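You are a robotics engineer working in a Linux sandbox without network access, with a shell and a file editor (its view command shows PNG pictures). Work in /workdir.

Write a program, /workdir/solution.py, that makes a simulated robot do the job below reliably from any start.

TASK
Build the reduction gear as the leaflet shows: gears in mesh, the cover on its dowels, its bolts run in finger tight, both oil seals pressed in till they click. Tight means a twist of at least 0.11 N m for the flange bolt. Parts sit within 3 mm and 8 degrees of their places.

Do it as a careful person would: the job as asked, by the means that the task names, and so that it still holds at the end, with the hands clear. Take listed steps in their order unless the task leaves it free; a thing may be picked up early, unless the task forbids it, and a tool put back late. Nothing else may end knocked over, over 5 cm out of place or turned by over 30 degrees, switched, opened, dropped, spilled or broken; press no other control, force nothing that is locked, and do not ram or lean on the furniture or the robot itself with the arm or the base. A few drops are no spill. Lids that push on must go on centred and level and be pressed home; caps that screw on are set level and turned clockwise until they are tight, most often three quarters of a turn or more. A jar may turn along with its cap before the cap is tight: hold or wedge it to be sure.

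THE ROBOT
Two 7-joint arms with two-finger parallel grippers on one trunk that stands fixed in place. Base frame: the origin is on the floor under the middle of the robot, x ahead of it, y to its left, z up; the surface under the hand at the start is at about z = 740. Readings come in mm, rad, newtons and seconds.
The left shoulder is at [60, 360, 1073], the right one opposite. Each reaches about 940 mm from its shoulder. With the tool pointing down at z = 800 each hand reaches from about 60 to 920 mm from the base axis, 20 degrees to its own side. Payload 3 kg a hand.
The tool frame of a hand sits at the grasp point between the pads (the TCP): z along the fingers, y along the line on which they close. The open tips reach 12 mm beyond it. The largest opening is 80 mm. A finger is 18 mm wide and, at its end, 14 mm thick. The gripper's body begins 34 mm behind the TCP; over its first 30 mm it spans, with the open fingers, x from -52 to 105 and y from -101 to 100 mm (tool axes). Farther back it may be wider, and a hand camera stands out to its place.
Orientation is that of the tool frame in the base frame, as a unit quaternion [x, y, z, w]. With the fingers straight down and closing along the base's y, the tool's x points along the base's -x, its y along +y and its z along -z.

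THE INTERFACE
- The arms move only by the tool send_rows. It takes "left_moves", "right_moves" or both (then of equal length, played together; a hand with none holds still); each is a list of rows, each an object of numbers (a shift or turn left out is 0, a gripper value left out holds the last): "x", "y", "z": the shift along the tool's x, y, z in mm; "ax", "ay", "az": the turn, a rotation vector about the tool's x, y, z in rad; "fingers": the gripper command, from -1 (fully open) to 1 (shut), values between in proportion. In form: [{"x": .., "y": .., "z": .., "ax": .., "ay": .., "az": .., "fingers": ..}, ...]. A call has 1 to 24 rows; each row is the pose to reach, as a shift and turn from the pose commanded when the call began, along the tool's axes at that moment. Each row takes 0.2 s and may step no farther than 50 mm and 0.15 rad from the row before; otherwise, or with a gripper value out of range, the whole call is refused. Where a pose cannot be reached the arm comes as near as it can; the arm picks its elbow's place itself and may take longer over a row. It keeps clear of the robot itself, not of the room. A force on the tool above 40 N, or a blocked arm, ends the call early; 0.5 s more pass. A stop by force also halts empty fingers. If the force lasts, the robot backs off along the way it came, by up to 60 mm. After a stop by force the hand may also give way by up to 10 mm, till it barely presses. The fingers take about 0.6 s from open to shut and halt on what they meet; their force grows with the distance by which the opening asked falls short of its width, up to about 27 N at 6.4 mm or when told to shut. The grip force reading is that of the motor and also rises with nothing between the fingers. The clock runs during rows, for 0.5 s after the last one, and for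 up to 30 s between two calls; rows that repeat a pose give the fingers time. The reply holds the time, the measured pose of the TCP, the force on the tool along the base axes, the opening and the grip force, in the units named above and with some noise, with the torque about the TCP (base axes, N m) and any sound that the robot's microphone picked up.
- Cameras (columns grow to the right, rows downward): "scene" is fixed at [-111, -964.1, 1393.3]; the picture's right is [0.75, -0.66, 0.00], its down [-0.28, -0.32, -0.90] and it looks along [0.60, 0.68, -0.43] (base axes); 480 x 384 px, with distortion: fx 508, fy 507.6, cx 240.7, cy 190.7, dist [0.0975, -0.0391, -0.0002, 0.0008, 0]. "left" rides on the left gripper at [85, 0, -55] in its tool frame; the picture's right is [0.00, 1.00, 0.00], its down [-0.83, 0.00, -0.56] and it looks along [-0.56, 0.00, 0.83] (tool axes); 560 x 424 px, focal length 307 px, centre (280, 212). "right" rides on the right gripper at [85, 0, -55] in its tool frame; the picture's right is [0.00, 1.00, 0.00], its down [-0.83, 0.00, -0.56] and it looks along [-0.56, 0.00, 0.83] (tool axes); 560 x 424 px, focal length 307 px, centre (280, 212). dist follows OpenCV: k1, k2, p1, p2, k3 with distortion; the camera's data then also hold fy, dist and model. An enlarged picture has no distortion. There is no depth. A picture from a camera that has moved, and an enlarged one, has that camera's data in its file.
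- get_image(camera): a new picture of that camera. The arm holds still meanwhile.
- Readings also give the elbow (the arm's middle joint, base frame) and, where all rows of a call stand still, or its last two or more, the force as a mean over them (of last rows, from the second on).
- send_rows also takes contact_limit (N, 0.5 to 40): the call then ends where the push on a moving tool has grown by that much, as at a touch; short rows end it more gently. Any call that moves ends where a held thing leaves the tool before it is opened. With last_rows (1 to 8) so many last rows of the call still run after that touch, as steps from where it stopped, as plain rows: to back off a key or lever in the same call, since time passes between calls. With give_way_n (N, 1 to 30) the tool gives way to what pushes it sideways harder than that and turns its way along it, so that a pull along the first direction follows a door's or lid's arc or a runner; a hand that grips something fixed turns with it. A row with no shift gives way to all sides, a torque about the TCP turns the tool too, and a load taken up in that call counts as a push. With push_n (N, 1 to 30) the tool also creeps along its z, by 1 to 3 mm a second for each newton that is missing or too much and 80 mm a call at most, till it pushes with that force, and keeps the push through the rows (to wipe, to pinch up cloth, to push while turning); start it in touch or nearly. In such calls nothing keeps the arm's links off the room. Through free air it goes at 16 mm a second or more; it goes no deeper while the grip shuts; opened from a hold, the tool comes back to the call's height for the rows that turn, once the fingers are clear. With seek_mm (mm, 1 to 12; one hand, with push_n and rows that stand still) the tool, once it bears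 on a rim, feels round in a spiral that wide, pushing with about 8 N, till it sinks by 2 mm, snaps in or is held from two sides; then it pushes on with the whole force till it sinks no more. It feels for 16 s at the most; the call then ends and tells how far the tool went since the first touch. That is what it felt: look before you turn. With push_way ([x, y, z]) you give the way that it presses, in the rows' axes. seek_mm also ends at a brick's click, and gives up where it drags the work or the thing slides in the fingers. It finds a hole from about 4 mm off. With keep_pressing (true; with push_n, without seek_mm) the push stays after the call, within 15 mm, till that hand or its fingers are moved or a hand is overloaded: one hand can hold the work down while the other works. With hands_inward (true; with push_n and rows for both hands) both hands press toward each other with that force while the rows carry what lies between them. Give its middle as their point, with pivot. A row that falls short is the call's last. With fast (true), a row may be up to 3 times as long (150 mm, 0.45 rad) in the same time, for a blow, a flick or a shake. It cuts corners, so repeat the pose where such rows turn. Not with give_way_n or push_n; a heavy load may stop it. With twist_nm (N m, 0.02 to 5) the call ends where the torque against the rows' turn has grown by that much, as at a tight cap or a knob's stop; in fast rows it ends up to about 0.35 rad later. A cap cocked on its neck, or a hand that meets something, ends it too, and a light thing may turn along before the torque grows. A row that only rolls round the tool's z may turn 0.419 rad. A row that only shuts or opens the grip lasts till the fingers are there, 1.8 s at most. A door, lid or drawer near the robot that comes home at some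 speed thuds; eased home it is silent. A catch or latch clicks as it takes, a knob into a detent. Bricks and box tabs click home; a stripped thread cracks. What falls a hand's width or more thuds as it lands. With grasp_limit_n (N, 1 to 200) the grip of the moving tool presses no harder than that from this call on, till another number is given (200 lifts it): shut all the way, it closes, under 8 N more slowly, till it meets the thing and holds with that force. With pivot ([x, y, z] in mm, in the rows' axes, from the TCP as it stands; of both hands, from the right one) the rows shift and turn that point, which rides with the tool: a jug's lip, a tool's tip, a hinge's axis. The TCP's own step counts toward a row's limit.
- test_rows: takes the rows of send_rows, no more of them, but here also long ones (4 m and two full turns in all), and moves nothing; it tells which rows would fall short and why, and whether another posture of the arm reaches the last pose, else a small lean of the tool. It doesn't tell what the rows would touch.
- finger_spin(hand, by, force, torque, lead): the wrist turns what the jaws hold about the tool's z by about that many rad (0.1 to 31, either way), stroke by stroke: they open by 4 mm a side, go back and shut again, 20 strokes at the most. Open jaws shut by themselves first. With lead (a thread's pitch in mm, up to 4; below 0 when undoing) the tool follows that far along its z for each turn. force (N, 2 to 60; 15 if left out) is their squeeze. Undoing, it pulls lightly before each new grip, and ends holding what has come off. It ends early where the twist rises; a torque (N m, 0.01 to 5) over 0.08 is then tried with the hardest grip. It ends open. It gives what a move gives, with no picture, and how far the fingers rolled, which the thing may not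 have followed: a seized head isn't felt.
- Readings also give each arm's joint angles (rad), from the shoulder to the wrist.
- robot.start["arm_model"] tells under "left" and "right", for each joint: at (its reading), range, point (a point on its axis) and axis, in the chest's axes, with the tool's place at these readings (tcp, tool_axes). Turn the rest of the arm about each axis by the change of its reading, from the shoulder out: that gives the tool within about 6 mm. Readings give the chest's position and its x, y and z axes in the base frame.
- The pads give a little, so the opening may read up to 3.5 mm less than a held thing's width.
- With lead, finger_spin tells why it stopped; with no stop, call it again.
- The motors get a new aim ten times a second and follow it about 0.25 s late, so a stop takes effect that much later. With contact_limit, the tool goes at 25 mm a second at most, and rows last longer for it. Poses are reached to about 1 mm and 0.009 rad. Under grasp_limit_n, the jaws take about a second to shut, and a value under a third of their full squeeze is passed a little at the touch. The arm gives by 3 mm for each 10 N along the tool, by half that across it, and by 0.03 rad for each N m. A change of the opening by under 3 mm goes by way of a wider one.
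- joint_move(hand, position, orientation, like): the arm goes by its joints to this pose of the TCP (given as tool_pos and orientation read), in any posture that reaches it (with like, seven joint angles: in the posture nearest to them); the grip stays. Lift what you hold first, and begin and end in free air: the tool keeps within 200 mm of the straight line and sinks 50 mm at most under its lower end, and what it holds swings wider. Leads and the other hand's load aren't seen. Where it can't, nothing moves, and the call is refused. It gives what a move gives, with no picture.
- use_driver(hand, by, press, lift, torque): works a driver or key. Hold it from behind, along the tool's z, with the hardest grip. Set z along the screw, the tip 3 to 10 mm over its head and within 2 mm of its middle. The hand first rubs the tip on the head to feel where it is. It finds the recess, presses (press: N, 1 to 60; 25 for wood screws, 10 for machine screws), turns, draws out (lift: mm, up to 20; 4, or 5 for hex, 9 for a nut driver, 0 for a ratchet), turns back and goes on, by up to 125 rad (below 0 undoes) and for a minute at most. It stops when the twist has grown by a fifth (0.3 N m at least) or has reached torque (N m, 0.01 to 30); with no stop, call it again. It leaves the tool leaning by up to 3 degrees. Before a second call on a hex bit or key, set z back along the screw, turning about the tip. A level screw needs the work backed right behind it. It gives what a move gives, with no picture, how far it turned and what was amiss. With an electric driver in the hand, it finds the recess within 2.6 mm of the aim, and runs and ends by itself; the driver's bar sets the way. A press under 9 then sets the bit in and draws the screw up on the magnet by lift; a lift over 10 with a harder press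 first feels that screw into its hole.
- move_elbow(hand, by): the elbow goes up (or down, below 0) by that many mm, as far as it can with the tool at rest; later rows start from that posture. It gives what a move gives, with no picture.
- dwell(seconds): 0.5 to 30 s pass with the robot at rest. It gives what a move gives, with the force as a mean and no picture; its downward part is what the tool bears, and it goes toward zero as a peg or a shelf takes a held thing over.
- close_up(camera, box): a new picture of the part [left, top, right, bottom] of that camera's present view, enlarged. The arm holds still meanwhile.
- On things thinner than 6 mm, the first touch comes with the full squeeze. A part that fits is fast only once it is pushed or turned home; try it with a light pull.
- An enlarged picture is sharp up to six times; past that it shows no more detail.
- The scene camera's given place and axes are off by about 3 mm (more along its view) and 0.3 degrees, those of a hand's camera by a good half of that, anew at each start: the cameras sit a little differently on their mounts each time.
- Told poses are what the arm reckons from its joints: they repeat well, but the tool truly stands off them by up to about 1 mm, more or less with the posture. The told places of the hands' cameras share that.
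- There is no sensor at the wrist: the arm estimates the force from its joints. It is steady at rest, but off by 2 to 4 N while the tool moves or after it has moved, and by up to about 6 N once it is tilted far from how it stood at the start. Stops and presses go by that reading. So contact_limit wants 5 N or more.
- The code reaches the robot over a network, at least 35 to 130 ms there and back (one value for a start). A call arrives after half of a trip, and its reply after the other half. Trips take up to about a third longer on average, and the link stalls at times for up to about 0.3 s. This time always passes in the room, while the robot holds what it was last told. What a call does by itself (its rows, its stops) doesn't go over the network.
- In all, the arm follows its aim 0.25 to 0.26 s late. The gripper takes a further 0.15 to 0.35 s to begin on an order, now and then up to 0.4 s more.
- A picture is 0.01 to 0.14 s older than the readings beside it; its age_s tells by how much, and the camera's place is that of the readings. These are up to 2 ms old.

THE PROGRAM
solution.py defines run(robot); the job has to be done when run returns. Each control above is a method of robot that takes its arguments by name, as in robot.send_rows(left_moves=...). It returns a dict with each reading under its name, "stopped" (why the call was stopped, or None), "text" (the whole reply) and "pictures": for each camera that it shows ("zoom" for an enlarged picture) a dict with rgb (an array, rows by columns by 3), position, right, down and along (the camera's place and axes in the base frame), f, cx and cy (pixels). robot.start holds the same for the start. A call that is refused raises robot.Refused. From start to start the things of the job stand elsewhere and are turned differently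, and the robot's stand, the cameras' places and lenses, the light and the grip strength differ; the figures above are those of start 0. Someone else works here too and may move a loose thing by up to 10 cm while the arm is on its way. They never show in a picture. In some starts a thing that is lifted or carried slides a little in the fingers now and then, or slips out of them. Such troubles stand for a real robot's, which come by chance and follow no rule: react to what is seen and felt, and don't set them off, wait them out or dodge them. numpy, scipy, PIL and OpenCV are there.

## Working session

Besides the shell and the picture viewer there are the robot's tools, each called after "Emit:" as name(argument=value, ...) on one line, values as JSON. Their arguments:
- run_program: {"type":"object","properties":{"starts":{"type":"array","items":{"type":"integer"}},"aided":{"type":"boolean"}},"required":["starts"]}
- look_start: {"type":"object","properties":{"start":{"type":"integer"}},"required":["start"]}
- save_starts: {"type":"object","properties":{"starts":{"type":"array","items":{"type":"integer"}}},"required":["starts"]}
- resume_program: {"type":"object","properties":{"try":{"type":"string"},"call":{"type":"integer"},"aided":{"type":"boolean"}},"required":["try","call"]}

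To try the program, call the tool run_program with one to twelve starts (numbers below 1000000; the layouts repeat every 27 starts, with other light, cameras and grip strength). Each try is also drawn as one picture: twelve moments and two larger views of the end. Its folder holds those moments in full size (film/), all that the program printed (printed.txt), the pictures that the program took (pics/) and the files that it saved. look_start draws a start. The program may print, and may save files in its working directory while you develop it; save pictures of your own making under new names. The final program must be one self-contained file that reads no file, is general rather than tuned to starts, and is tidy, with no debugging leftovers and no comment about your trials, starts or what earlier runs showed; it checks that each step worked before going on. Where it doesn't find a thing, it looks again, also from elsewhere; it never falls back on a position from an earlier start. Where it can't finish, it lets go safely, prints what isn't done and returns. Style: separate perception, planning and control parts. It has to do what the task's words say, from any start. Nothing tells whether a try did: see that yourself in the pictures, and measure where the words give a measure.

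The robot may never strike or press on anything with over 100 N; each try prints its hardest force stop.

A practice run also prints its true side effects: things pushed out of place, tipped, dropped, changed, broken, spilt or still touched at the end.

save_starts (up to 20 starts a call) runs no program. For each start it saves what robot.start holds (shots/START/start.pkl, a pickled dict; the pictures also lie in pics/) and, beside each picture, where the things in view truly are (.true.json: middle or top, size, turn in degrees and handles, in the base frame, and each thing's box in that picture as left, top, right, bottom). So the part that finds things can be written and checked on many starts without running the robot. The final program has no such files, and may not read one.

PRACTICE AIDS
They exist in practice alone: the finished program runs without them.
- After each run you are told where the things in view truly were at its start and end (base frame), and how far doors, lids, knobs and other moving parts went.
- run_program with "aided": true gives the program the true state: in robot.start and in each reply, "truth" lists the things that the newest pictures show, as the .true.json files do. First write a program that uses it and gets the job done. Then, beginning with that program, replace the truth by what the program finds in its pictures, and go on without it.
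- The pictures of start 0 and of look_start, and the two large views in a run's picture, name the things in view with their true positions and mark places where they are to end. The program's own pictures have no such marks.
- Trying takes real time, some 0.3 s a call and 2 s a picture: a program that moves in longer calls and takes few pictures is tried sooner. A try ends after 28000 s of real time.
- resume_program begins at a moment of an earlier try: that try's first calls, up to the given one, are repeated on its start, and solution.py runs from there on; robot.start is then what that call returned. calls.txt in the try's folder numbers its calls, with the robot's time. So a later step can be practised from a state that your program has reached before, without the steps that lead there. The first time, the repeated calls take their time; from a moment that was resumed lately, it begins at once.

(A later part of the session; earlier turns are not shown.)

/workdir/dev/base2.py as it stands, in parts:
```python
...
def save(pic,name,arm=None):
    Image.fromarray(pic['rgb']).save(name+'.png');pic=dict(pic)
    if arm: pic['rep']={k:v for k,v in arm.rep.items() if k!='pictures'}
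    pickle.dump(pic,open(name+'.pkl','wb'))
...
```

Emit:
run_program(starts=[8,9,10,11,12,13,14,15,16,17,18,19])

```text
start 8: the program ran to its end; ended at 1425 s after 858 calls; force stops 0; side effects: none; picture: runs/051_start8/film.png
truly, at the start (base frame, mm): shaft bearing middle [637.0, 181.0, 745.0], turned -93.0 degrees; shaft bearing middle [624.0, 115.0, 745.0], turned -72.0 degrees; shaft bearing middle [579.0, 235.0, 745.0], turned -105.0 degrees; shaft bearing middle [731.0, 243.0, 745.0], turned -97.0 degrees; shaft bearing middle [670.0, 336.0, 745.0], turned -126.0 degrees; shaft bearing middle [754.0, 175.0, 745.0], turned -53.0 degrees; long pinion shaft middle [856.0, 292.0, 788.0], turned -100.0 degrees; short pinion shaft middle [835.0, 170.0, 771.0], turned -100.0 degrees; output shaft middle [845.0, 231.0, 788.0], turned -100.0 degrees; large gear middle [694.0, 431.0, 747.0], turned -97.0 degrees; large gear middle [876.0, 415.0, 747.0], turned -111.0 degrees; spacer sleeve middle [744.0, -411.0, 747.0], turned -84.0 degrees; gear cover middle [881.0, -250.0, 776.0], turned -71.0 degrees; dowel pin middle [574.0, -99.0, 758.0], turned -71.0 degrees; dowel pin middle [588.0, -141.0, 758.0], turned -71.0 degrees; flange bolt middle [730.0, -216.0, 779.0], turned -86.0 degrees
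truly, at the end (base frame, mm): shaft bearing middle [790.0, 38.0, 807.0], turned -119.0 degrees; long pinion shaft middle [790.0, 38.0, 803.0], turned -113.0 degrees; output shaft middle [790.0, -38.0, 803.0], turned -121.0 degrees; gear cover middle [787.0, -6.0, 800.0], turned -90.0 degrees; dowel pin middle [790.0, 72.0, 764.0], turned -106.0 degrees; dowel pin middle [746.0, -20.0, 764.0], turned -80.0 degrees; flange bolt middle [827.0, 30.0, 792.0], turned 10.0 degrees; flange bolt middle [753.0, 30.0, 792.0], turned 16.0 degrees; flange bolt middle [790.0, -82.0, 792.0], turned 1.0 degrees; oil seal middle [790.0, -39.0, 826.0], turned -69.0 degrees; oil seal middle [790.0, 38.0, 826.0], turned 16.0 degrees; bolt holder middle [734.0, -265.0, 757.0], turned -86.0 degrees; shaft holder middle [845.0, 231.0, 747.0], turned -100.0 degrees; dowel holder middle [581.0, -120.0, 746.0], turned -71.0 degrees
The gear is built.

start 9: the program ran to its end; ended at 1464 s after 866 calls; force stops 0; side effects: none; picture: runs/051_start9/film.png
truly, at the start (base frame, mm): shaft bearing middle [645.0, 170.0, 745.0], turned -102.0 degrees; shaft bearing middle [743.0, 175.0, 745.0], turned -99.0 degrees; shaft bearing middle [573.0, 114.0, 745.0], turned -59.0 degrees; shaft bearing middle [718.0, 236.0, 745.0], turned -96.0 degrees; shaft bearing middle [614.0, 249.0, 745.0], turned -83.0 degrees; shaft bearing middle [685.0, 293.0, 745.0], turned -76.0 degrees; long pinion shaft middle [843.0, 315.0, 788.0], turned -95.0 degrees; short pinion shaft middle [832.0, 192.0, 771.0], turned -95.0 degrees; output shaft middle [838.0, 253.0, 788.0], turned -95.0 degrees; large gear middle [705.0, 438.0, 747.0], turned -108.0 degrees; large gear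 middle [921.0, 385.0, 747.0], turned -95.0 degrees; spacer sleeve middle [735.0, -378.0, 747.0], turned -112.0 degrees; gear cover middle [876.0, -256.0, 776.0], turned -88.0 degrees; dowel pin middle [654.0, -89.0, 758.0], turned -68.0 degrees; dowel pin middle [670.0, -130.0, 758.0], turned -68.0 degrees; flange bolt middle [742.0, -190.0, 779.0], turned -69.0 degrees
truly, at the end (base frame, mm): shaft bearing middle [790.0, 38.0, 807.0], turned -62.0 degrees; long pinion shaft middle [790.0, 38.0, 803.0], turned -101.0 degrees; output shaft middle [790.0, -39.0, 803.0], turned -114.0 degrees; gear cover middle [786.0, -5.0, 800.0], turned -90.0 degrees; dowel pin middle [790.0, 72.0, 764.0], turned -101.0 degrees; dowel pin middle [746.0, -20.0, 764.0], turned -79.0 degrees; flange bolt middle [827.0, 30.0, 792.0], turned 8.0 degrees; flange bolt middle [753.0, 30.0, 792.0], turned 14.0 degrees; flange bolt middle [790.0, -82.0, 792.0], turned -2.0 degrees; oil seal middle [790.0, 39.0, 826.0], turned -33.0 degrees; oil seal middle [790.0, -38.0, 826.0], turned 11.0 degrees; bolt holder middle [759.0, -235.0, 757.0], turned -69.0 degrees; shaft holder middle [837.0, 253.0, 747.0], turned -95.0 degrees; dowel holder middle [662.0, -110.0, 746.0], turned -68.0 degrees
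The gear is built.

start 10: the program ran to its end; ended at 1562 s after 897 calls; force stops 0; side effects: none; picture: runs/051_start10/film.png
truly, at the start (base frame, mm): shaft bearing middle [600.0, 128.0, 745.0], turned -61.0 degrees; shaft bearing middle [597.0, 41.0, 745.0], turned -117.0 degrees; shaft bearing middle [622.0, 212.0, 745.0], turned -85.0 degrees; shaft bearing middle [760.0, 157.0, 745.0], turned -117.0 degrees; shaft bearing middle [683.0, 177.0, 745.0], turned -71.0 degrees; shaft bearing middle [751.0, 246.0, 745.0], turned -103.0 degrees; long pinion shaft middle [839.0, 312.0, 788.0], turned -87.0 degrees; short pinion shaft middle [845.0, 188.0, 771.0], turned -87.0 degrees; output shaft middle [842.0, 250.0, 788.0], turned -87.0 degrees; large gear middle [605.0, 382.0, 747.0], turned -104.0 degrees; large gear middle [688.0, 412.0, 747.0], turned -79.0 degrees; spacer sleeve middle [766.0, -319.0, 747.0], turned -79.0 degrees; gear cover middle [846.0, -269.0, 776.0], turned -92.0 degrees; dowel pin middle [632.0, -179.0, 758.0], turned -122.0 degrees; dowel pin middle [609.0, -217.0, 758.0], turned -122.0 degrees; flange bolt middle [713.0, -308.0, 779.0], turned -91.0 degrees
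truly, at the end (base frame, mm): shaft bearing middle [790.0, 38.0, 807.0], turned -63.0 degrees; long pinion shaft middle [790.0, 38.0, 803.0], turned -102.0 degrees; output shaft middle [790.0, -38.0, 803.0], turned -104.0 degrees; gear cover middle [787.0, -5.0, 800.0], turned -90.0 degrees; dowel pin middle [790.0, 72.0, 764.0], turned -70.0 degrees; dowel pin middle [746.0, -20.0, 764.0], turned -123.0 degrees; flange bolt middle [828.0, 30.0, 792.0], turned 8.0 degrees; flange bolt middle [753.0, 30.0, 792.0], turned 14.0 degrees; flange bolt middle [790.0, -82.0, 792.0], turned -1.0 degrees; oil seal middle [790.0, 38.0, 826.0], turned -51.0 degrees; oil seal middle [790.0, -38.0, 826.0], turned 1.0 degrees; bolt holder middle [713.0, -356.0, 757.0], turned -91.0 degrees; dowel holder middle [621.0, -198.0, 746.0], turned -122.0 degrees; shaft holder middle [842.0, 251.0, 747.0], turned -87.0 degrees
sleeve: the sleeve is not where it was
The gear is built.

start 11: the program ran to its end; ended at 715 s after 414 calls; force stops 0; side effects: none; picture: runs/051_start11/film.png
truly, at the start (base frame, mm): shaft bearing middle [673.0, 119.0, 745.0], turned -95.0 degrees; shaft bearing middle [639.0, 32.0, 745.0], turned -97.0 degrees; shaft bearing middle [634.0, 211.0, 745.0], turned -87.0 degrees; shaft bearing middle [856.0, 219.0, 745.0], turned -61.0 degrees; shaft bearing middle [574.0, 188.0, 745.0], turned -77.0 degrees; shaft bearing middle [714.0, 193.0, 745.0], turned -69.0 degrees; long pinion shaft middle [785.0, 285.0, 788.0], turned -91.0 degrees; short pinion shaft middle [783.0, 161.0, 771.0], turned -91.0 degrees; output shaft middle [784.0, 223.0, 788.0], turned -91.0 degrees; large gear middle [595.0, 369.0, 747.0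], turned -95.0 degrees; large gear middle [914.0, 343.0, 747.0], turned -66.0 degrees; spacer sleeve middle [725.0, -255.0, 747.0], turned -125.0 degrees; gear cover middle [852.0, -238.0, 776.0], turned -73.0 degrees; dowel pin middle [597.0, -75.0, 758.0], turned -56.0 degrees; dowel pin middle [622.0, -111.0, 758.0], turned -56.0 degrees; flange bolt middle [734.0, -339.0, 779.0], turned -89.0 degrees
truly, at the end (base frame, mm): shaft bearing middle [790.0, 0.0, 764.0], turned -101.0 degrees; shaft bearing middle [790.0, 38.0, 764.0], turned -42.0 degrees; shaft bearing middle [790.0, -38.0, 807.0], turned 59.0 degrees; shaft bearing middle [909.0, -237.0, 756.0], turned -129.0 degrees; shaft bearing middle [790.0, 0.0, 807.0], turned -117.0 degrees; long pinion shaft middle [790.0, 38.0, 803.0], turned -121.0 degrees; short pinion shaft middle [790.0, 0.0, 786.0], turned -117.0 degrees; output shaft middle [790.0, -38.0, 803.0], turned -104.0 degrees; large gear middle [790.0, -38.0, 779.0], turned 76.0 degrees; large gear middle [790.0, 0.0, 794.0], turned -117.0 degrees; gear cover middle [852.0, -238.0, 776.0], turned -73.0 degrees; dowel pin middle [790.0, 71.0, 764.0], turned -86.0 degrees; dowel pin middle [746.0, -20.0, 764.0], turned -69.0 degrees; flange bolt middle [734.0, -339.0, 779.0], turned -89.0 degrees; flange bolt middle [735.0, -387.0, 779.0], turned -89.0 degrees; flange bolt middle [736.0, -435.0, 779.0], turned -89.0 degrees
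upper output bearing: the bearing slipped out of the fingers
upper output bearing: the bearing slipped out of the fingers
Stopped: no arm can bring the bearing to its place.
Not done: upper input bearing, cover, right bolt, near bolt, far bolt, output seal, input seal.

start 12: the program ran to its end; ended at 1805 s after 1003 calls; force stops 0; side effects: none; picture: runs/051_start12/film.png
truly, at the start (base frame, mm): shaft bearing middle [646.0, 81.0, 745.0], turned -72.0 degrees; shaft bearing middle [681.0, 163.0, 745.0], turned -105.0 degrees; shaft bearing middle [617.0, 212.0, 745.0], turned -106.0 degrees; shaft bearing middle [727.0, 220.0, 745.0], turned -92.0 degrees; shaft bearing middle [593.0, 307.0, 745.0], turned -119.0 degrees; shaft bearing middle [659.0, 304.0, 745.0], turned -111.0 degrees; long pinion shaft middle [869.0, 298.0, 788.0], turned -111.0 degrees; short pinion shaft middle [824.0, 183.0, 771.0], turned -111.0 degrees; output shaft middle [846.0, 241.0, 788.0], turned -111.0 degrees; large gear middle [712.0, 431.0, 747.0], turned -82.0 degrees; large gear middle [811.0, 433.0, 747.0], turned -120.0 degrees; spacer sleeve middle [720.0, -325.0, 747.0], turned -121.0 degrees; gear cover middle [894.0, -242.0, 776.0], turned -86.0 degrees; dowel pin middle [639.0, -72.0, 758.0], turned -77.0 degrees; dowel pin middle [649.0, -115.0, 758.0], turned -77.0 degrees; flange bolt middle [760.0, -176.0, 779.0], turned -95.0 degrees
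truly, at the end (base frame, mm): shaft bearing middle [790.0, 38.0, 807.0], turned -114.0 degrees; long pinion shaft middle [790.0, 38.0, 803.0], turned -127.0 degrees; output shaft middle [790.0, -38.0, 803.0], turned 164.0 degrees; gear cover middle [787.0, -5.0, 800.0], turned -90.0 degrees; dowel pin middle [790.0, 72.0, 764.0], turned -110.0 degrees; dowel pin middle [746.0, -20.0, 764.0], turned -124.0 degrees; flange bolt middle [790.0, -82.0, 792.0], turned -66.0 degrees; flange bolt middle [753.0, 30.0, 792.0], turned -48.0 degrees; flange bolt middle [828.0, 30.0, 792.0], turned -54.0 degrees; oil seal middle [790.0, 39.0, 826.0], turned -13.0 degrees; oil seal middle [790.0, -38.0, 826.0], turned -24.0 degrees; bolt holder middle [756.0, -223.0, 757.0], turned -95.0 degrees; shaft holder middle [846.0, 241.0, 747.0], turned -111.0 degrees; dowel holder middle [643.0, -92.0, 746.0], turned -78.0 degrees
near dowel: the dowel slipped out of the fingers
output shaft: the output shaft slipped out of the fingers
lower gear: the gear slipped out of the fingers
sleeve: the sleeve is not in its seat
far bolt: the bolt slipped out of the fingers
The gear is built.

start 13: the program ran to its end; ended at 1531 s after 855 calls; force stops 0; side effects: none; picture: runs/051_start13/film.png
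truly, at the start (base frame, mm): shaft bearing middle [584.0, 61.0, 745.0], turned -108.0 degrees; shaft bearing middle [612.0, 117.0, 745.0], turned -86.0 degrees; shaft bearing middle [647.0, 245.0, 745.0], turned -73.0 degrees; shaft bearing middle [660.0, 180.0, 745.0], turned -73.0 degrees; shaft bearing middle [735.0, 253.0, 745.0], turned -90.0 degrees; shaft bearing middle [602.0, 171.0, 745.0], turned -91.0 degrees; long pinion shaft middle [804.0, 304.0, 788.0], turned -87.0 degrees; short pinion shaft middle [810.0, 180.0, 771.0], turned -87.0 degrees; output shaft middle [807.0, 242.0, 788.0], turned -87.0 degrees; large gear middle [675.0, 387.0, 747.0], turned -117.0 degrees; large gear middle [915.0, 415.0, 747.0], turned -79.0 degrees; spacer sleeve middle [800.0, -382.0, 747.0], turned -95.0 degrees; gear cover middle [854.0, -254.0, 776.0], turned -120.0 degrees; dowel pin middle [700.0, -180.0, 758.0], turned -117.0 degrees; dowel pin middle [680.0, -219.0, 758.0], turned -117.0 degrees; flange bolt middle [723.0, -329.0, 779.0], turned -97.0 degrees
truly, at the end (base frame, mm): shaft bearing middle [790.0, 38.0, 807.0], turned -100.0 degrees; long pinion shaft middle [790.0, 38.0, 803.0], turned -111.0 degrees; output shaft middle [790.0, -38.0, 803.0], turned -109.0 degrees; gear cover middle [787.0, -5.0, 800.0], turned -90.0 degrees; dowel pin middle [790.0, 71.0, 764.0], turned -80.0 degrees; dowel pin middle [746.0, -20.0, 764.0], turned -118.0 degrees; flange bolt middle [828.0, 30.0, 792.0], turned 4.0 degrees; flange bolt middle [753.0, 30.0, 792.0], turned 8.0 degrees; flange bolt middle [790.0, -82.0, 792.0], turned -8.0 degrees; oil seal middle [790.0, 39.0, 826.0], turned -55.0 degrees; oil seal middle [790.0, -38.0, 826.0], turned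 -6.0 degrees; bolt holder middle [716.0, -377.0, 757.0], turned -97.0 degrees; dowel holder middle [690.0, -199.0, 746.0], turned -116.0 degrees; shaft holder middle [806.0, 242.0, 747.0], turned -87.0 degrees
The gear is built.

start 14: the program ran to its end; ended at 1512 s after 855 calls; force stops 0; side effects: none; picture: runs/051_start14/film.png
truly, at the start (base frame, mm): shaft bearing middle [619.0, 83.0, 745.0], turned -104.0 degrees; shaft bearing middle [668.0, 140.0, 745.0], turned -99.0 degrees; shaft bearing middle [618.0, 218.0, 745.0], turned -98.0 degrees; shaft bearing middle [704.0, 206.0, 745.0], turned -79.0 degrees; shaft bearing middle [665.0, 315.0, 745.0], turned -76.0 degrees; shaft bearing middle [727.0, 317.0, 745.0], turned -68.0 degrees; long pinion shaft middle [869.0, 309.0, 788.0], turned -118.0 degrees; short pinion shaft middle [811.0, 199.0, 771.0], turned -118.0 degrees; output shaft middle [840.0, 254.0, 788.0], turned -118.0 degrees; large gear middle [590.0, 400.0, 747.0], turned -106.0 degrees; large gear middle [860.0, 402.0, 747.0], turned -77.0 degrees; spacer sleeve middle [848.0, -413.0, 747.0], turned -79.0 degrees; gear cover middle [819.0, -232.0, 776.0], turned -90.0 degrees; dowel pin middle [614.0, -123.0, 758.0], turned -79.0 degrees; dowel pin middle [622.0, -166.0, 758.0], turned -79.0 degrees; flange bolt middle [729.0, -283.0, 779.0], turned -93.0 degrees
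truly, at the end (base frame, mm): shaft bearing middle [790.0, 38.0, 807.0], turned -112.0 degrees; long pinion shaft middle [790.0, 38.0, 803.0], turned -133.0 degrees; output shaft middle [790.0, -38.0, 803.0], turned -138.0 degrees; gear cover middle [787.0, -6.0, 800.0], turned -90.0 degrees; dowel pin middle [790.0, 71.0, 764.0], turned -34.0 degrees; dowel pin middle [746.0, -20.0, 764.0], turned -81.0 degrees; flange bolt middle [828.0, 30.0, 792.0], turned 4.0 degrees; flange bolt middle [753.0, 30.0, 792.0], turned 10.0 degrees; flange bolt middle [790.0, -82.0, 792.0], turned -7.0 degrees; oil seal middle [790.0, 38.0, 826.0], turned -61.0 degrees; oil seal middle [790.0, -39.0, 826.0], turned -56.0 degrees; bolt holder middle [726.0, -331.0, 757.0], turned -93.0 degrees; dowel holder middle [618.0, -144.0, 746.0], turned -79.0 degrees; shaft holder middle [839.0, 254.0, 747.0], turned -118.0 degrees
The gear is built.

start 15: the program ran to its end; ended at 1523 s after 885 calls; force stops 0; side effects: none; picture: runs/051_start15/film.png
truly, at the start (base frame, mm): shaft bearing middle [632.0, 48.0, 745.0], turned -51.0 degrees; shaft bearing middle [684.0, 162.0, 745.0], turned -88.0 degrees; shaft bearing middle [588.0, 225.0, 745.0], turned -61.0 degrees; shaft bearing middle [711.0, 250.0, 745.0], turned -99.0 degrees; shaft bearing middle [624.0, 293.0, 745.0], turned -107.0 degrees; shaft bearing middle [616.0, 164.0, 745.0], turned -87.0 degrees; long pinion shaft middle [794.0, 308.0, 788.0], turned -84.0 degrees; short pinion shaft middle [807.0, 185.0, 771.0], turned -84.0 degrees; output shaft middle [800.0, 247.0, 788.0], turned -84.0 degrees; large gear middle [657.0, 429.0, 747.0], turned -128.0 degrees; large gear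 middle [909.0, 361.0, 747.0], turned -61.0 degrees; spacer sleeve middle [848.0, -419.0, 747.0], turned -97.0 degrees; gear cover middle [844.0, -263.0, 776.0], turned -88.0 degrees; dowel pin middle [618.0, -160.0, 758.0], turned -89.0 degrees; dowel pin middle [619.0, -204.0, 758.0], turned -89.0 degrees; flange bolt middle [716.0, -289.0, 779.0], turned -112.0 degrees
truly, at the end (base frame, mm): shaft bearing middle [790.0, 39.0, 807.0], turned -75.0 degrees; long pinion shaft middle [790.0, 39.0, 803.0], turned -92.0 degrees; output shaft middle [790.0, -38.0, 803.0], turned -106.0 degrees; gear cover middle [787.0, -5.0, 800.0], turned -90.0 degrees; dowel pin middle [790.0, 72.0, 764.0], turned -34.0 degrees; dowel pin middle [746.0, -20.0, 764.0], turned -89.0 degrees; flange bolt middle [790.0, -82.0, 792.0], turned -60.0 degrees; flange bolt middle [753.0, 30.0, 792.0], turned -44.0 degrees; flange bolt middle [828.0, 30.0, 792.0], turned 11.0 degrees; oil seal middle [790.0, -38.0, 826.0], turned -23.0 degrees; oil seal middle [790.0, 39.0, 826.0], turned 2.0 degrees; bolt holder middle [698.0, -334.0, 757.0], turned -112.0 degrees; dowel holder middle [618.0, -182.0, 746.0], turned -89.0 degrees; shaft holder middle [800.0, 247.0, 747.0], turned -84.0 degrees
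The gear is built.

start 16: the program ran to its end; ended at 1508 s after 848 calls; force stops 0; side effects: none; picture: runs/051_start16/film.png
truly, at the start (base frame, mm): shaft bearing middle [641.0, 112.0, 745.0], turned -123.0 degrees; shaft bearing middle [700.0, 157.0, 745.0], turned -74.0 degrees; shaft bearing middle [624.0, 176.0, 745.0], turned -77.0 degrees; shaft bearing middle [711.0, 216.0, 745.0], turned -115.0 degrees; shaft bearing middle [585.0, 299.0, 745.0], turned -58.0 degrees; shaft bearing middle [735.0, 303.0, 745.0], turned -84.0 degrees; long pinion shaft middle [825.0, 324.0, 788.0], turned -102.0 degrees; short pinion shaft middle [799.0, 203.0, 771.0], turned -102.0 degrees; output shaft middle [812.0, 263.0, 788.0], turned -102.0 degrees; large gear middle [627.0, 370.0, 747.0], turned -88.0 degrees; large gear middle [711.0, 376.0, 747.0], turned -69.0 degrees; spacer sleeve middle [747.0, -330.0, 747.0], turned -93.0 degrees; gear cover middle [881.0, -259.0, 776.0], turned -92.0 degrees; dowel pin middle [576.0, -52.0, 758.0], turned -96.0 degrees; dowel pin middle [572.0, -96.0, 758.0], turned -96.0 degrees; flange bolt middle [732.0, -177.0, 779.0], turned -75.0 degrees
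truly, at the end (base frame, mm): shaft bearing middle [790.0, 38.0, 807.0], turned -84.0 degrees; long pinion shaft middle [790.0, 38.0, 803.0], turned -112.0 degrees; output shaft middle [790.0, -38.0, 803.0], turned -120.0 degrees; gear cover middle [786.0, -5.0, 800.0], turned -90.0 degrees; dowel pin middle [790.0, 71.0, 764.0], turned -124.0 degrees; dowel pin middle [746.0, -20.0, 764.0], turned -109.0 degrees; flange bolt middle [828.0, 30.0, 792.0], turned 7.0 degrees; flange bolt middle [753.0, 30.0, 792.0], turned 13.0 degrees; flange bolt middle [790.0, -82.0, 792.0], turned -3.0 degrees; oil seal middle [790.0, 39.0, 826.0], turned 2.0 degrees; oil seal middle [790.0, -38.0, 826.0], turned -25.0 degrees; bolt holder middle [744.0, -223.0, 757.0], turned -75.0 degrees; shaft holder middle [812.0, 263.0, 747.0], turned -102.0 degrees; dowel holder middle [574.0, -74.0, 746.0], turned -96.0 degrees
The gear is built.

start 17: the program ran to its end; ended at 1441 s after 861 calls; force stops 0; side effects: none; picture: runs/051_start17/film.png
truly, at the start (base frame, mm): shaft bearing middle [661.0, 97.0, 745.0], turned -84.0 degrees; shaft bearing middle [778.0, 163.0, 745.0], turned -81.0 degrees; shaft bearing middle [578.0, 176.0, 745.0], turned -86.0 degrees; shaft bearing middle [684.0, 199.0, 745.0], turned -83.0 degrees; shaft bearing middle [589.0, 291.0, 745.0], turned -64.0 degrees; shaft bearing middle [732.0, 333.0, 745.0], turned -104.0 degrees; long pinion shaft middle [842.0, 314.0, 788.0], turned -92.0 degrees; short pinion shaft middle [839.0, 190.0, 771.0], turned -92.0 degrees; output shaft middle [841.0, 252.0, 788.0], turned -92.0 degrees; large gear middle [710.0, 435.0, 747.0], turned -93.0 degrees; large gear middle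 [794.0, 439.0, 747.0], turned -56.0 degrees; spacer sleeve middle [912.0, -392.0, 747.0], turned -103.0 degrees; gear cover middle [860.0, -244.0, 776.0], turned -68.0 degrees; dowel pin middle [610.0, -57.0, 758.0], turned -68.0 degrees; dowel pin middle [627.0, -97.0, 758.0], turned -68.0 degrees; flange bolt middle [702.0, -268.0, 779.0], turned -91.0 degrees
truly, at the end (base frame, mm): shaft bearing middle [790.0, 39.0, 807.0], turned -92.0 degrees; long pinion shaft middle [790.0, 39.0, 803.0], turned -122.0 degrees; output shaft middle [790.0, -38.0, 803.0], turned -114.0 degrees; gear cover middle [787.0, -5.0, 800.0], turned -90.0 degrees; dowel pin middle [790.0, 71.0, 764.0], turned -101.0 degrees; dowel pin middle [746.0, -20.0, 764.0], turned -79.0 degrees; flange bolt middle [828.0, 30.0, 792.0], turned 5.0 degrees; flange bolt middle [753.0, 30.0, 792.0], turned 10.0 degrees; flange bolt middle [790.0, -82.0, 792.0], turned -7.0 degrees; oil seal middle [790.0, -38.0, 826.0], turned -36.0 degrees; oil seal middle [791.0, 38.0, 826.0], turned -5.0 degrees; bolt holder middle [701.0, -316.0, 757.0], turned -91.0 degrees; shaft holder middle [840.0, 253.0, 747.0], turned -92.0 degrees; dowel holder middle [618.0, -77.0, 746.0], turned -68.0 degrees
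The gear is built.

start 18: the program ran to its end; ended at 464 s after 265 calls; force stops 1, the hardest at 40 N; side effects: none; picture: runs/051_start18/film.png
truly, at the start (base frame, mm): shaft bearing middle [640.0, 87.0, 745.0], turned -90.0 degrees; shaft bearing middle [652.0, 179.0, 745.0], turned -71.0 degrees; shaft bearing middle [574.0, 194.0, 745.0], turned -87.0 degrees; shaft bearing middle [715.0, 204.0, 745.0], turned -105.0 degrees; shaft bearing middle [573.0, 278.0, 745.0], turned -69.0 degrees; shaft bearing middle [746.0, 308.0, 745.0], turned -93.0 degrees; long pinion shaft middle [825.0, 309.0, 788.0], turned -92.0 degrees; short pinion shaft middle [820.0, 186.0, 771.0], turned -92.0 degrees; output shaft middle [823.0, 248.0, 788.0], turned -92.0 degrees; large gear middle [584.0, 355.0, 747.0], turned -76.0 degrees; large gear middle [674.0, 390.0, 747.0], turned -82.0 degrees; spacer sleeve middle [900.0, -371.0, 747.0], turned -85.0 degrees; gear cover middle [836.0, -233.0, 776.0], turned -90.0 degrees; dowel pin middle [624.0, -159.0, 758.0], turned -79.0 degrees; dowel pin middle [632.0, -203.0, 758.0], turned -79.0 degrees; flange bolt middle [682.0, -275.0, 779.0], turned -70.0 degrees
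truly, at the end (base frame, mm): shaft bearing middle [790.0, 38.0, 764.0], turned -34.0 degrees; shaft bearing middle [574.0, 194.0, 745.0], turned -87.0 degrees; shaft bearing middle [573.0, 278.0, 745.0], turned -69.0 degrees; long pinion shaft middle [825.0, 310.0, 788.0], turned -92.0 degrees; short pinion shaft middle [790.0, 0.0, 786.0], turned -117.0 degrees; output shaft middle [790.0, -38.0, 803.0], turned -114.0 degrees; large gear middle [790.0, 0.0, 794.0], turned -177.0 degrees; large gear middle [791.0, -38.0, 779.0], turned -174.0 degrees; spacer sleeve middle [960.0, -327.0, 747.0], turned -89.0 degrees; gear cover middle [836.0, -233.0, 776.0], turned -90.0 degrees; dowel pin middle [790.0, 71.0, 764.0], turned -33.0 degrees; dowel pin middle [746.0, -20.0, 764.0], turned -80.0 degrees; flange bolt middle [682.0, -275.0, 779.0], turned -70.0 degrees; flange bolt middle [698.0, -320.0, 779.0], turned -70.0 degrees; flange bolt middle [714.0, -366.0, 779.0], turned -70.0 degrees; oil seal middle [595.0, -278.0, 745.0], turned -86.0 degrees
sleeve: the fingers did not close on the sleeve
Stopped: no arm can bring the sleeve to its place.
Not done: sleeve, input shaft, upper middle bearing, upper output bearing, upper input bearing, cover, right bolt, near bolt, far bolt, output seal, input seal.

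start 19: the program ran to its end; ended at 1466 s after 861 calls; force stops 0; side effects: none; picture: runs/051_start19/film.png
truly, at the start (base frame, mm): shaft bearing middle [584.0, 78.0, 745.0], turned -94.0 degrees; shaft bearing middle [665.0, 175.0, 745.0], turned -74.0 degrees; shaft bearing middle [590.0, 209.0, 745.0], turned -96.0 degrees; shaft bearing middle [685.0, 238.0, 745.0], turned -102.0 degrees; shaft bearing middle [661.0, 325.0, 745.0], turned -119.0 degrees; shaft bearing middle [720.0, 347.0, 745.0], turned -102.0 degrees; long pinion shaft middle [805.0, 312.0, 788.0], turned -93.0 degrees; short pinion shaft middle [799.0, 188.0, 771.0], turned -93.0 degrees; output shaft middle [802.0, 250.0, 788.0], turned -93.0 degrees; large gear middle [694.0, 439.0, 747.0], turned -64.0 degrees; large gear middle [878.0, 419.0, 747.0], turned -86.0 degrees; spacer sleeve middle [789.0, -426.0, 747.0], turned -122.0 degrees; gear cover middle [886.0, -281.0, 776.0], turned -98.0 degrees; dowel pin middle [612.0, -171.0, 758.0], turned -54.0 degrees; dowel pin middle [638.0, -206.0, 758.0], turned -54.0 degrees; flange bolt middle [733.0, -227.0, 779.0], turned -84.0 degrees
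truly, at the end (base frame, mm): shaft bearing middle [790.0, 39.0, 807.0], turned -108.0 degrees; long pinion shaft middle [790.0, 39.0, 803.0], turned -115.0 degrees; output shaft middle [790.0, -38.0, 803.0], turned -108.0 degrees; gear cover middle [787.0, -5.0, 800.0], turned -90.0 degrees; dowel pin middle [746.0, -20.0, 764.0], turned -56.0 degrees; dowel pin middle [790.0, 72.0, 764.0], turned 10.0 degrees; flange bolt middle [828.0, 30.0, 792.0], turned 8.0 degrees; flange bolt middle [753.0, 30.0, 792.0], turned 13.0 degrees; flange bolt middle [790.0, -82.0, 792.0], turned -3.0 degrees; oil seal middle [790.0, 39.0, 826.0], turned -79.0 degrees; oil seal middle [790.0, -38.0, 826.0], turned -18.0 degrees; bolt holder middle [739.0, -274.0, 757.0], turned -84.0 degrees; dowel holder middle [625.0, -188.0, 746.0], turned -54.0 degrees; shaft holder middle [802.0, 250.0, 747.0], turned -93.0 degrees
cover: the cover slipped out of the fingers
The gear is built.
```

```bash
cd /workdir; cmp solution.py src_051/solution_clean.txt && echo same; wc -l solution.py
```

```text
same
2502 solution.py
```

View /workdir/runs/051_start11/film.png

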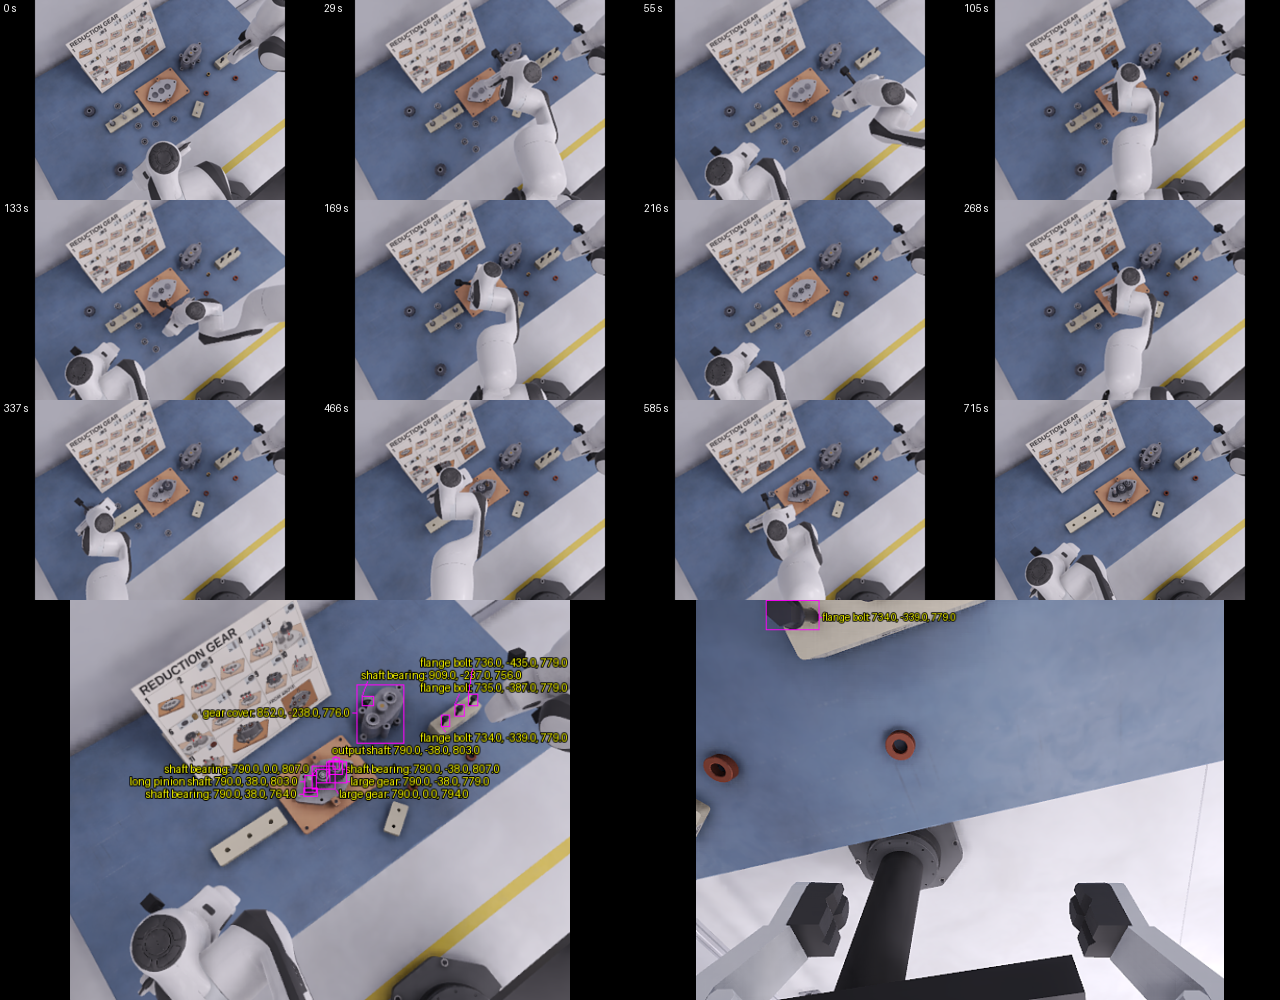

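View /workdir/runs/051_start18/film.png

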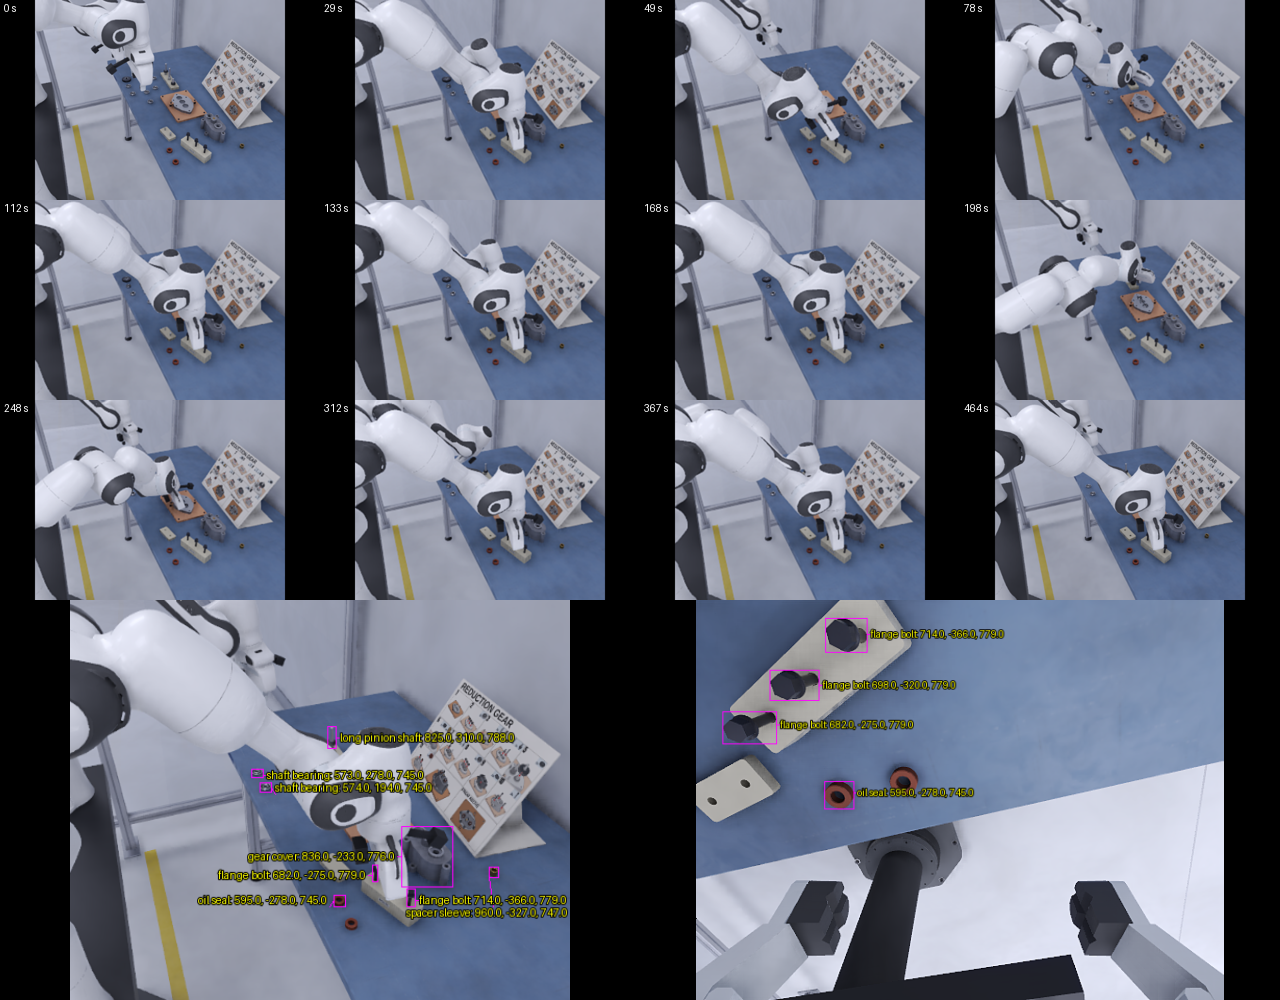

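Emit:
run_program(starts=[79,80,101,102])

```text
start 79: the program ran to its end; ended at 1534 s after 884 calls; force stops 0; side effects: none; picture: runs/052_start79/film.png
truly, at the start (base frame, mm): shaft bearing middle [637.0, 56.0, 745.0], turned -114.0 degrees; shaft bearing middle [736.0, 178.0, 745.0], turned -63.0 degrees; shaft bearing middle [634.0, 212.0, 745.0], turned -120.0 degrees; shaft bearing middle [703.0, 242.0, 745.0], turned -124.0 degrees; shaft bearing middle [578.0, 292.0, 745.0], turned -115.0 degrees; shaft bearing middle [715.0, 315.0, 745.0], turned -88.0 degrees; long pinion shaft middle [840.0, 311.0, 788.0], turned -69.0 degrees; short pinion shaft middle [885.0, 195.0, 771.0], turned -69.0 degrees; output shaft middle [862.0, 253.0, 788.0], turned -69.0 degrees; large gear middle [653.0, 424.0, 747.0], turned -55.0 degrees; large gear middle [823.0, 407.0, 747.0], turned -63.0 degrees; spacer sleeve middle [833.0, -421.0, 747.0], turned -79.0 degrees; gear cover middle [810.0, -260.0, 776.0], turned -90.0 degrees; dowel pin middle [602.0, -81.0, 758.0], turned -89.0 degrees; dowel pin middle [603.0, -125.0, 758.0], turned -89.0 degrees; flange bolt middle [677.0, -269.0, 779.0], turned -85.0 degrees
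truly, at the end (base frame, mm): shaft bearing middle [790.0, 38.0, 807.0], turned -141.0 degrees; long pinion shaft middle [790.0, 38.0, 803.0], turned -75.0 degrees; output shaft middle [790.0, -39.0, 803.0], turned -94.0 degrees; gear cover middle [786.0, -5.0, 800.0], turned -90.0 degrees; dowel pin middle [790.0, 72.0, 764.0], turned -121.0 degrees; dowel pin middle [746.0, -20.0, 764.0], turned -101.0 degrees; flange bolt middle [828.0, 30.0, 792.0], turned 3.0 degrees; flange bolt middle [753.0, 30.0, 792.0], turned 10.0 degrees; flange bolt middle [790.0, -82.0, 792.0], turned -7.0 degrees; oil seal middle [790.0, 38.0, 826.0], turned -13.0 degrees; oil seal middle [790.0, -38.0, 826.0], turned -3.0 degrees; bolt holder middle [681.0, -317.0, 757.0], turned -85.0 degrees; shaft holder middle [862.0, 252.0, 747.0], turned -69.0 degrees; dowel holder middle [602.0, -103.0, 746.0], turned -90.0 degrees
cover: the cover slipped out of the fingers
The gear is built.

start 80: the program ran to its end; ended at 1477 s after 857 calls; force stops 0; side effects: none; picture: runs/052_start80/film.png
truly, at the start (base frame, mm): shaft bearing middle [598.0, 117.0, 745.0], turned -59.0 degrees; shaft bearing middle [650.0, 37.0, 745.0], turned -123.0 degrees; shaft bearing middle [592.0, 175.0, 745.0], turned -112.0 degrees; shaft bearing middle [680.0, 155.0, 745.0], turned -69.0 degrees; shaft bearing middle [605.0, 248.0, 745.0], turned -55.0 degrees; shaft bearing middle [679.0, 286.0, 745.0], turned -104.0 degrees; long pinion shaft middle [801.0, 287.0, 788.0], turned -58.0 degrees; short pinion shaft middle [867.0, 182.0, 771.0], turned -58.0 degrees; output shaft middle [834.0, 234.0, 788.0], turned -58.0 degrees; large gear middle [653.0, 369.0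, 747.0], turned -111.0 degrees; large gear middle [818.0, 406.0, 747.0], turned -98.0 degrees; spacer sleeve middle [701.0, -382.0, 747.0], turned -74.0 degrees; gear cover middle [870.0, -239.0, 776.0], turned -90.0 degrees; dowel pin middle [661.0, -152.0, 758.0], turned -106.0 degrees; dowel pin middle [649.0, -194.0, 758.0], turned -106.0 degrees; flange bolt middle [771.0, -211.0, 779.0], turned -91.0 degrees
truly, at the end (base frame, mm): shaft bearing middle [790.0, 39.0, 807.0], turned -118.0 degrees; long pinion shaft middle [790.0, 38.0, 803.0], turned -80.0 degrees; output shaft middle [790.0, -38.0, 803.0], turned -77.0 degrees; gear cover middle [787.0, -5.0, 800.0], turned -90.0 degrees; dowel pin middle [790.0, 72.0, 764.0], turned -57.0 degrees; dowel pin middle [746.0, -20.0, 764.0], turned -109.0 degrees; flange bolt middle [827.0, 30.0, 792.0], turned 3.0 degrees; flange bolt middle [753.0, 30.0, 792.0], turned 10.0 degrees; flange bolt middle [790.0, -82.0, 792.0], turned -9.0 degrees; oil seal middle [790.0, -38.0, 826.0], turned -45.0 degrees; oil seal middle [790.0, 39.0, 826.0], turned -32.0 degrees; bolt holder middle [771.0, -259.0, 757.0], turned -91.0 degrees; dowel holder middle [655.0, -173.0, 746.0], turned -106.0 degrees; shaft holder middle [834.0, 233.0, 747.0], turned -58.0 degrees
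The gear is built.

start 101: the program ran to its end; ended at 1596 s after 882 calls; force stops 0; side effects: none; picture: runs/052_start101/film.png
truly, at the start (base frame, mm): shaft bearing middle [654.0, 57.0, 745.0], turned -89.0 degrees; shaft bearing middle [621.0, 125.0, 745.0], turned -57.0 degrees; shaft bearing middle [606.0, 194.0, 745.0], turned -98.0 degrees; shaft bearing middle [718.0, 247.0, 745.0], turned -82.0 degrees; shaft bearing middle [661.0, 284.0, 745.0], turned -105.0 degrees; shaft bearing middle [603.0, 256.0, 745.0], turned -121.0 degrees; long pinion shaft middle [806.0, 321.0, 788.0], turned -88.0 degrees; short pinion shaft middle [810.0, 197.0, 771.0], turned -88.0 degrees; output shaft middle [808.0, 259.0, 788.0], turned -88.0 degrees; large gear middle [663.0, 376.0, 747.0], turned -73.0 degrees; large gear middle [908.0, 401.0, 747.0], turned -74.0 degrees; spacer sleeve middle [819.0, -373.0, 747.0], turned -112.0 degrees; gear cover middle [889.0, -243.0, 776.0], turned -72.0 degrees; dowel pin middle [757.0, -189.0, 758.0], turned -124.0 degrees; dowel pin middle [733.0, -225.0, 758.0], turned -124.0 degrees; flange bolt middle [712.0, -309.0, 779.0], turned -94.0 degrees
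truly, at the end (base frame, mm): shaft bearing middle [790.0, 39.0, 807.0], turned -134.0 degrees; long pinion shaft middle [790.0, 39.0, 803.0], turned -113.0 degrees; output shaft middle [790.0, -38.0, 803.0], turned -110.0 degrees; gear cover middle [787.0, -5.0, 800.0], turned -90.0 degrees; dowel pin middle [790.0, 72.0, 764.0], turned -79.0 degrees; dowel pin middle [746.0, -20.0, 764.0], turned -146.0 degrees; flange bolt middle [828.0, 30.0, 792.0], turned 5.0 degrees; flange bolt middle [753.0, 30.0, 792.0], turned 9.0 degrees; flange bolt middle [790.0, -82.0, 792.0], turned -5.0 degrees; oil seal middle [790.0, 39.0, 826.0], turned -21.0 degrees; oil seal middle [790.0, -38.0, 826.0], turned -8.0 degrees; bolt holder middle [708.0, -357.0, 757.0], turned -94.0 degrees; dowel holder middle [745.0, -207.0, 746.0], turned -124.0 degrees; shaft holder middle [808.0, 260.0, 747.0], turned -88.0 degrees
cover: the cover slipped out of the fingers
The gear is built.

start 102: the program ran to its end; ended at 1553 s after 855 calls; force stops 0; side effects: none; picture: runs/052_start102/film.png
truly, at the start (base frame, mm): shaft bearing middle [630.0, 116.0, 745.0], turned -85.0 degrees; shaft bearing middle [656.0, 63.0, 745.0], turned -104.0 degrees; shaft bearing middle [577.0, 204.0, 745.0], turned -79.0 degrees; shaft bearing middle [735.0, 226.0, 745.0], turned -126.0 degrees; shaft bearing middle [658.0, 217.0, 745.0], turned -122.0 degrees; shaft bearing middle [774.0, 317.0, 745.0], turned -78.0 degrees; long pinion shaft middle [857.0, 293.0, 788.0], turned -69.0 degrees; short pinion shaft middle [902.0, 177.0, 771.0], turned -69.0 degrees; output shaft middle [880.0, 235.0, 788.0], turned -69.0 degrees; large gear middle [632.0, 378.0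, 747.0], turned -54.0 degrees; large gear middle [853.0, 393.0, 747.0], turned -86.0 degrees; spacer sleeve middle [766.0, -439.0, 747.0], turned -81.0 degrees; gear cover middle [839.0, -251.0, 776.0], turned -86.0 degrees; dowel pin middle [648.0, -182.0, 758.0], turned -85.0 degrees; dowel pin middle [653.0, -226.0, 758.0], turned -85.0 degrees; flange bolt middle [704.0, -305.0, 779.0], turned -100.0 degrees
truly, at the end (base frame, mm): shaft bearing middle [790.0, 38.0, 807.0], turned -139.0 degrees; long pinion shaft middle [790.0, 38.0, 803.0], turned -74.0 degrees; output shaft middle [790.0, -38.0, 803.0], turned -94.0 degrees; gear cover middle [787.0, -5.0, 800.0], turned -90.0 degrees; dowel pin middle [790.0, 72.0, 764.0], turned -34.0 degrees; dowel pin middle [746.0, -20.0, 764.0], turned -87.0 degrees; flange bolt middle [827.0, 30.0, 792.0], turned 5.0 degrees; flange bolt middle [753.0, 30.0, 792.0], turned 12.0 degrees; flange bolt middle [790.0, -82.0, 792.0], turned -6.0 degrees; oil seal middle [790.0, -38.0, 826.0], turned -16.0 degrees; oil seal middle [790.0, 38.0, 826.0], turned -13.0 degrees; bolt holder middle [696.0, -352.0, 757.0], turned -100.0 degrees; dowel holder middle [651.0, -204.0, 746.0], turned -85.0 degrees; shaft holder middle [879.0, 235.0, 747.0], turned -69.0 degrees
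The gear is built.
```

```bash
cd /workdir; cmp solution.py src_051/solution_clean.txt && echo same; python3 -c "
from PIL import Image
ims=[Image.open(f'runs/052_start{s}/film.png').convert('RGB').crop((0,600,1280,1000)) for s in (79,80,101,102)]
o=Image.new('RGB',(1280,1600))
for i,m in enumerate(ims): o.paste(m,(0,400*i))
o.save('ends_052.png')
"; for s in 79 80 101 102; do echo == $s; cat runs/052_start$s/printed.txt; done
```

```text
same
== 79
cover: the cover slipped out of the fingers
The gear is built.
== 80
The gear is built.
== 101
cover: the cover slipped out of the fingers
The gear is built.
== 102
The gear is built.
```

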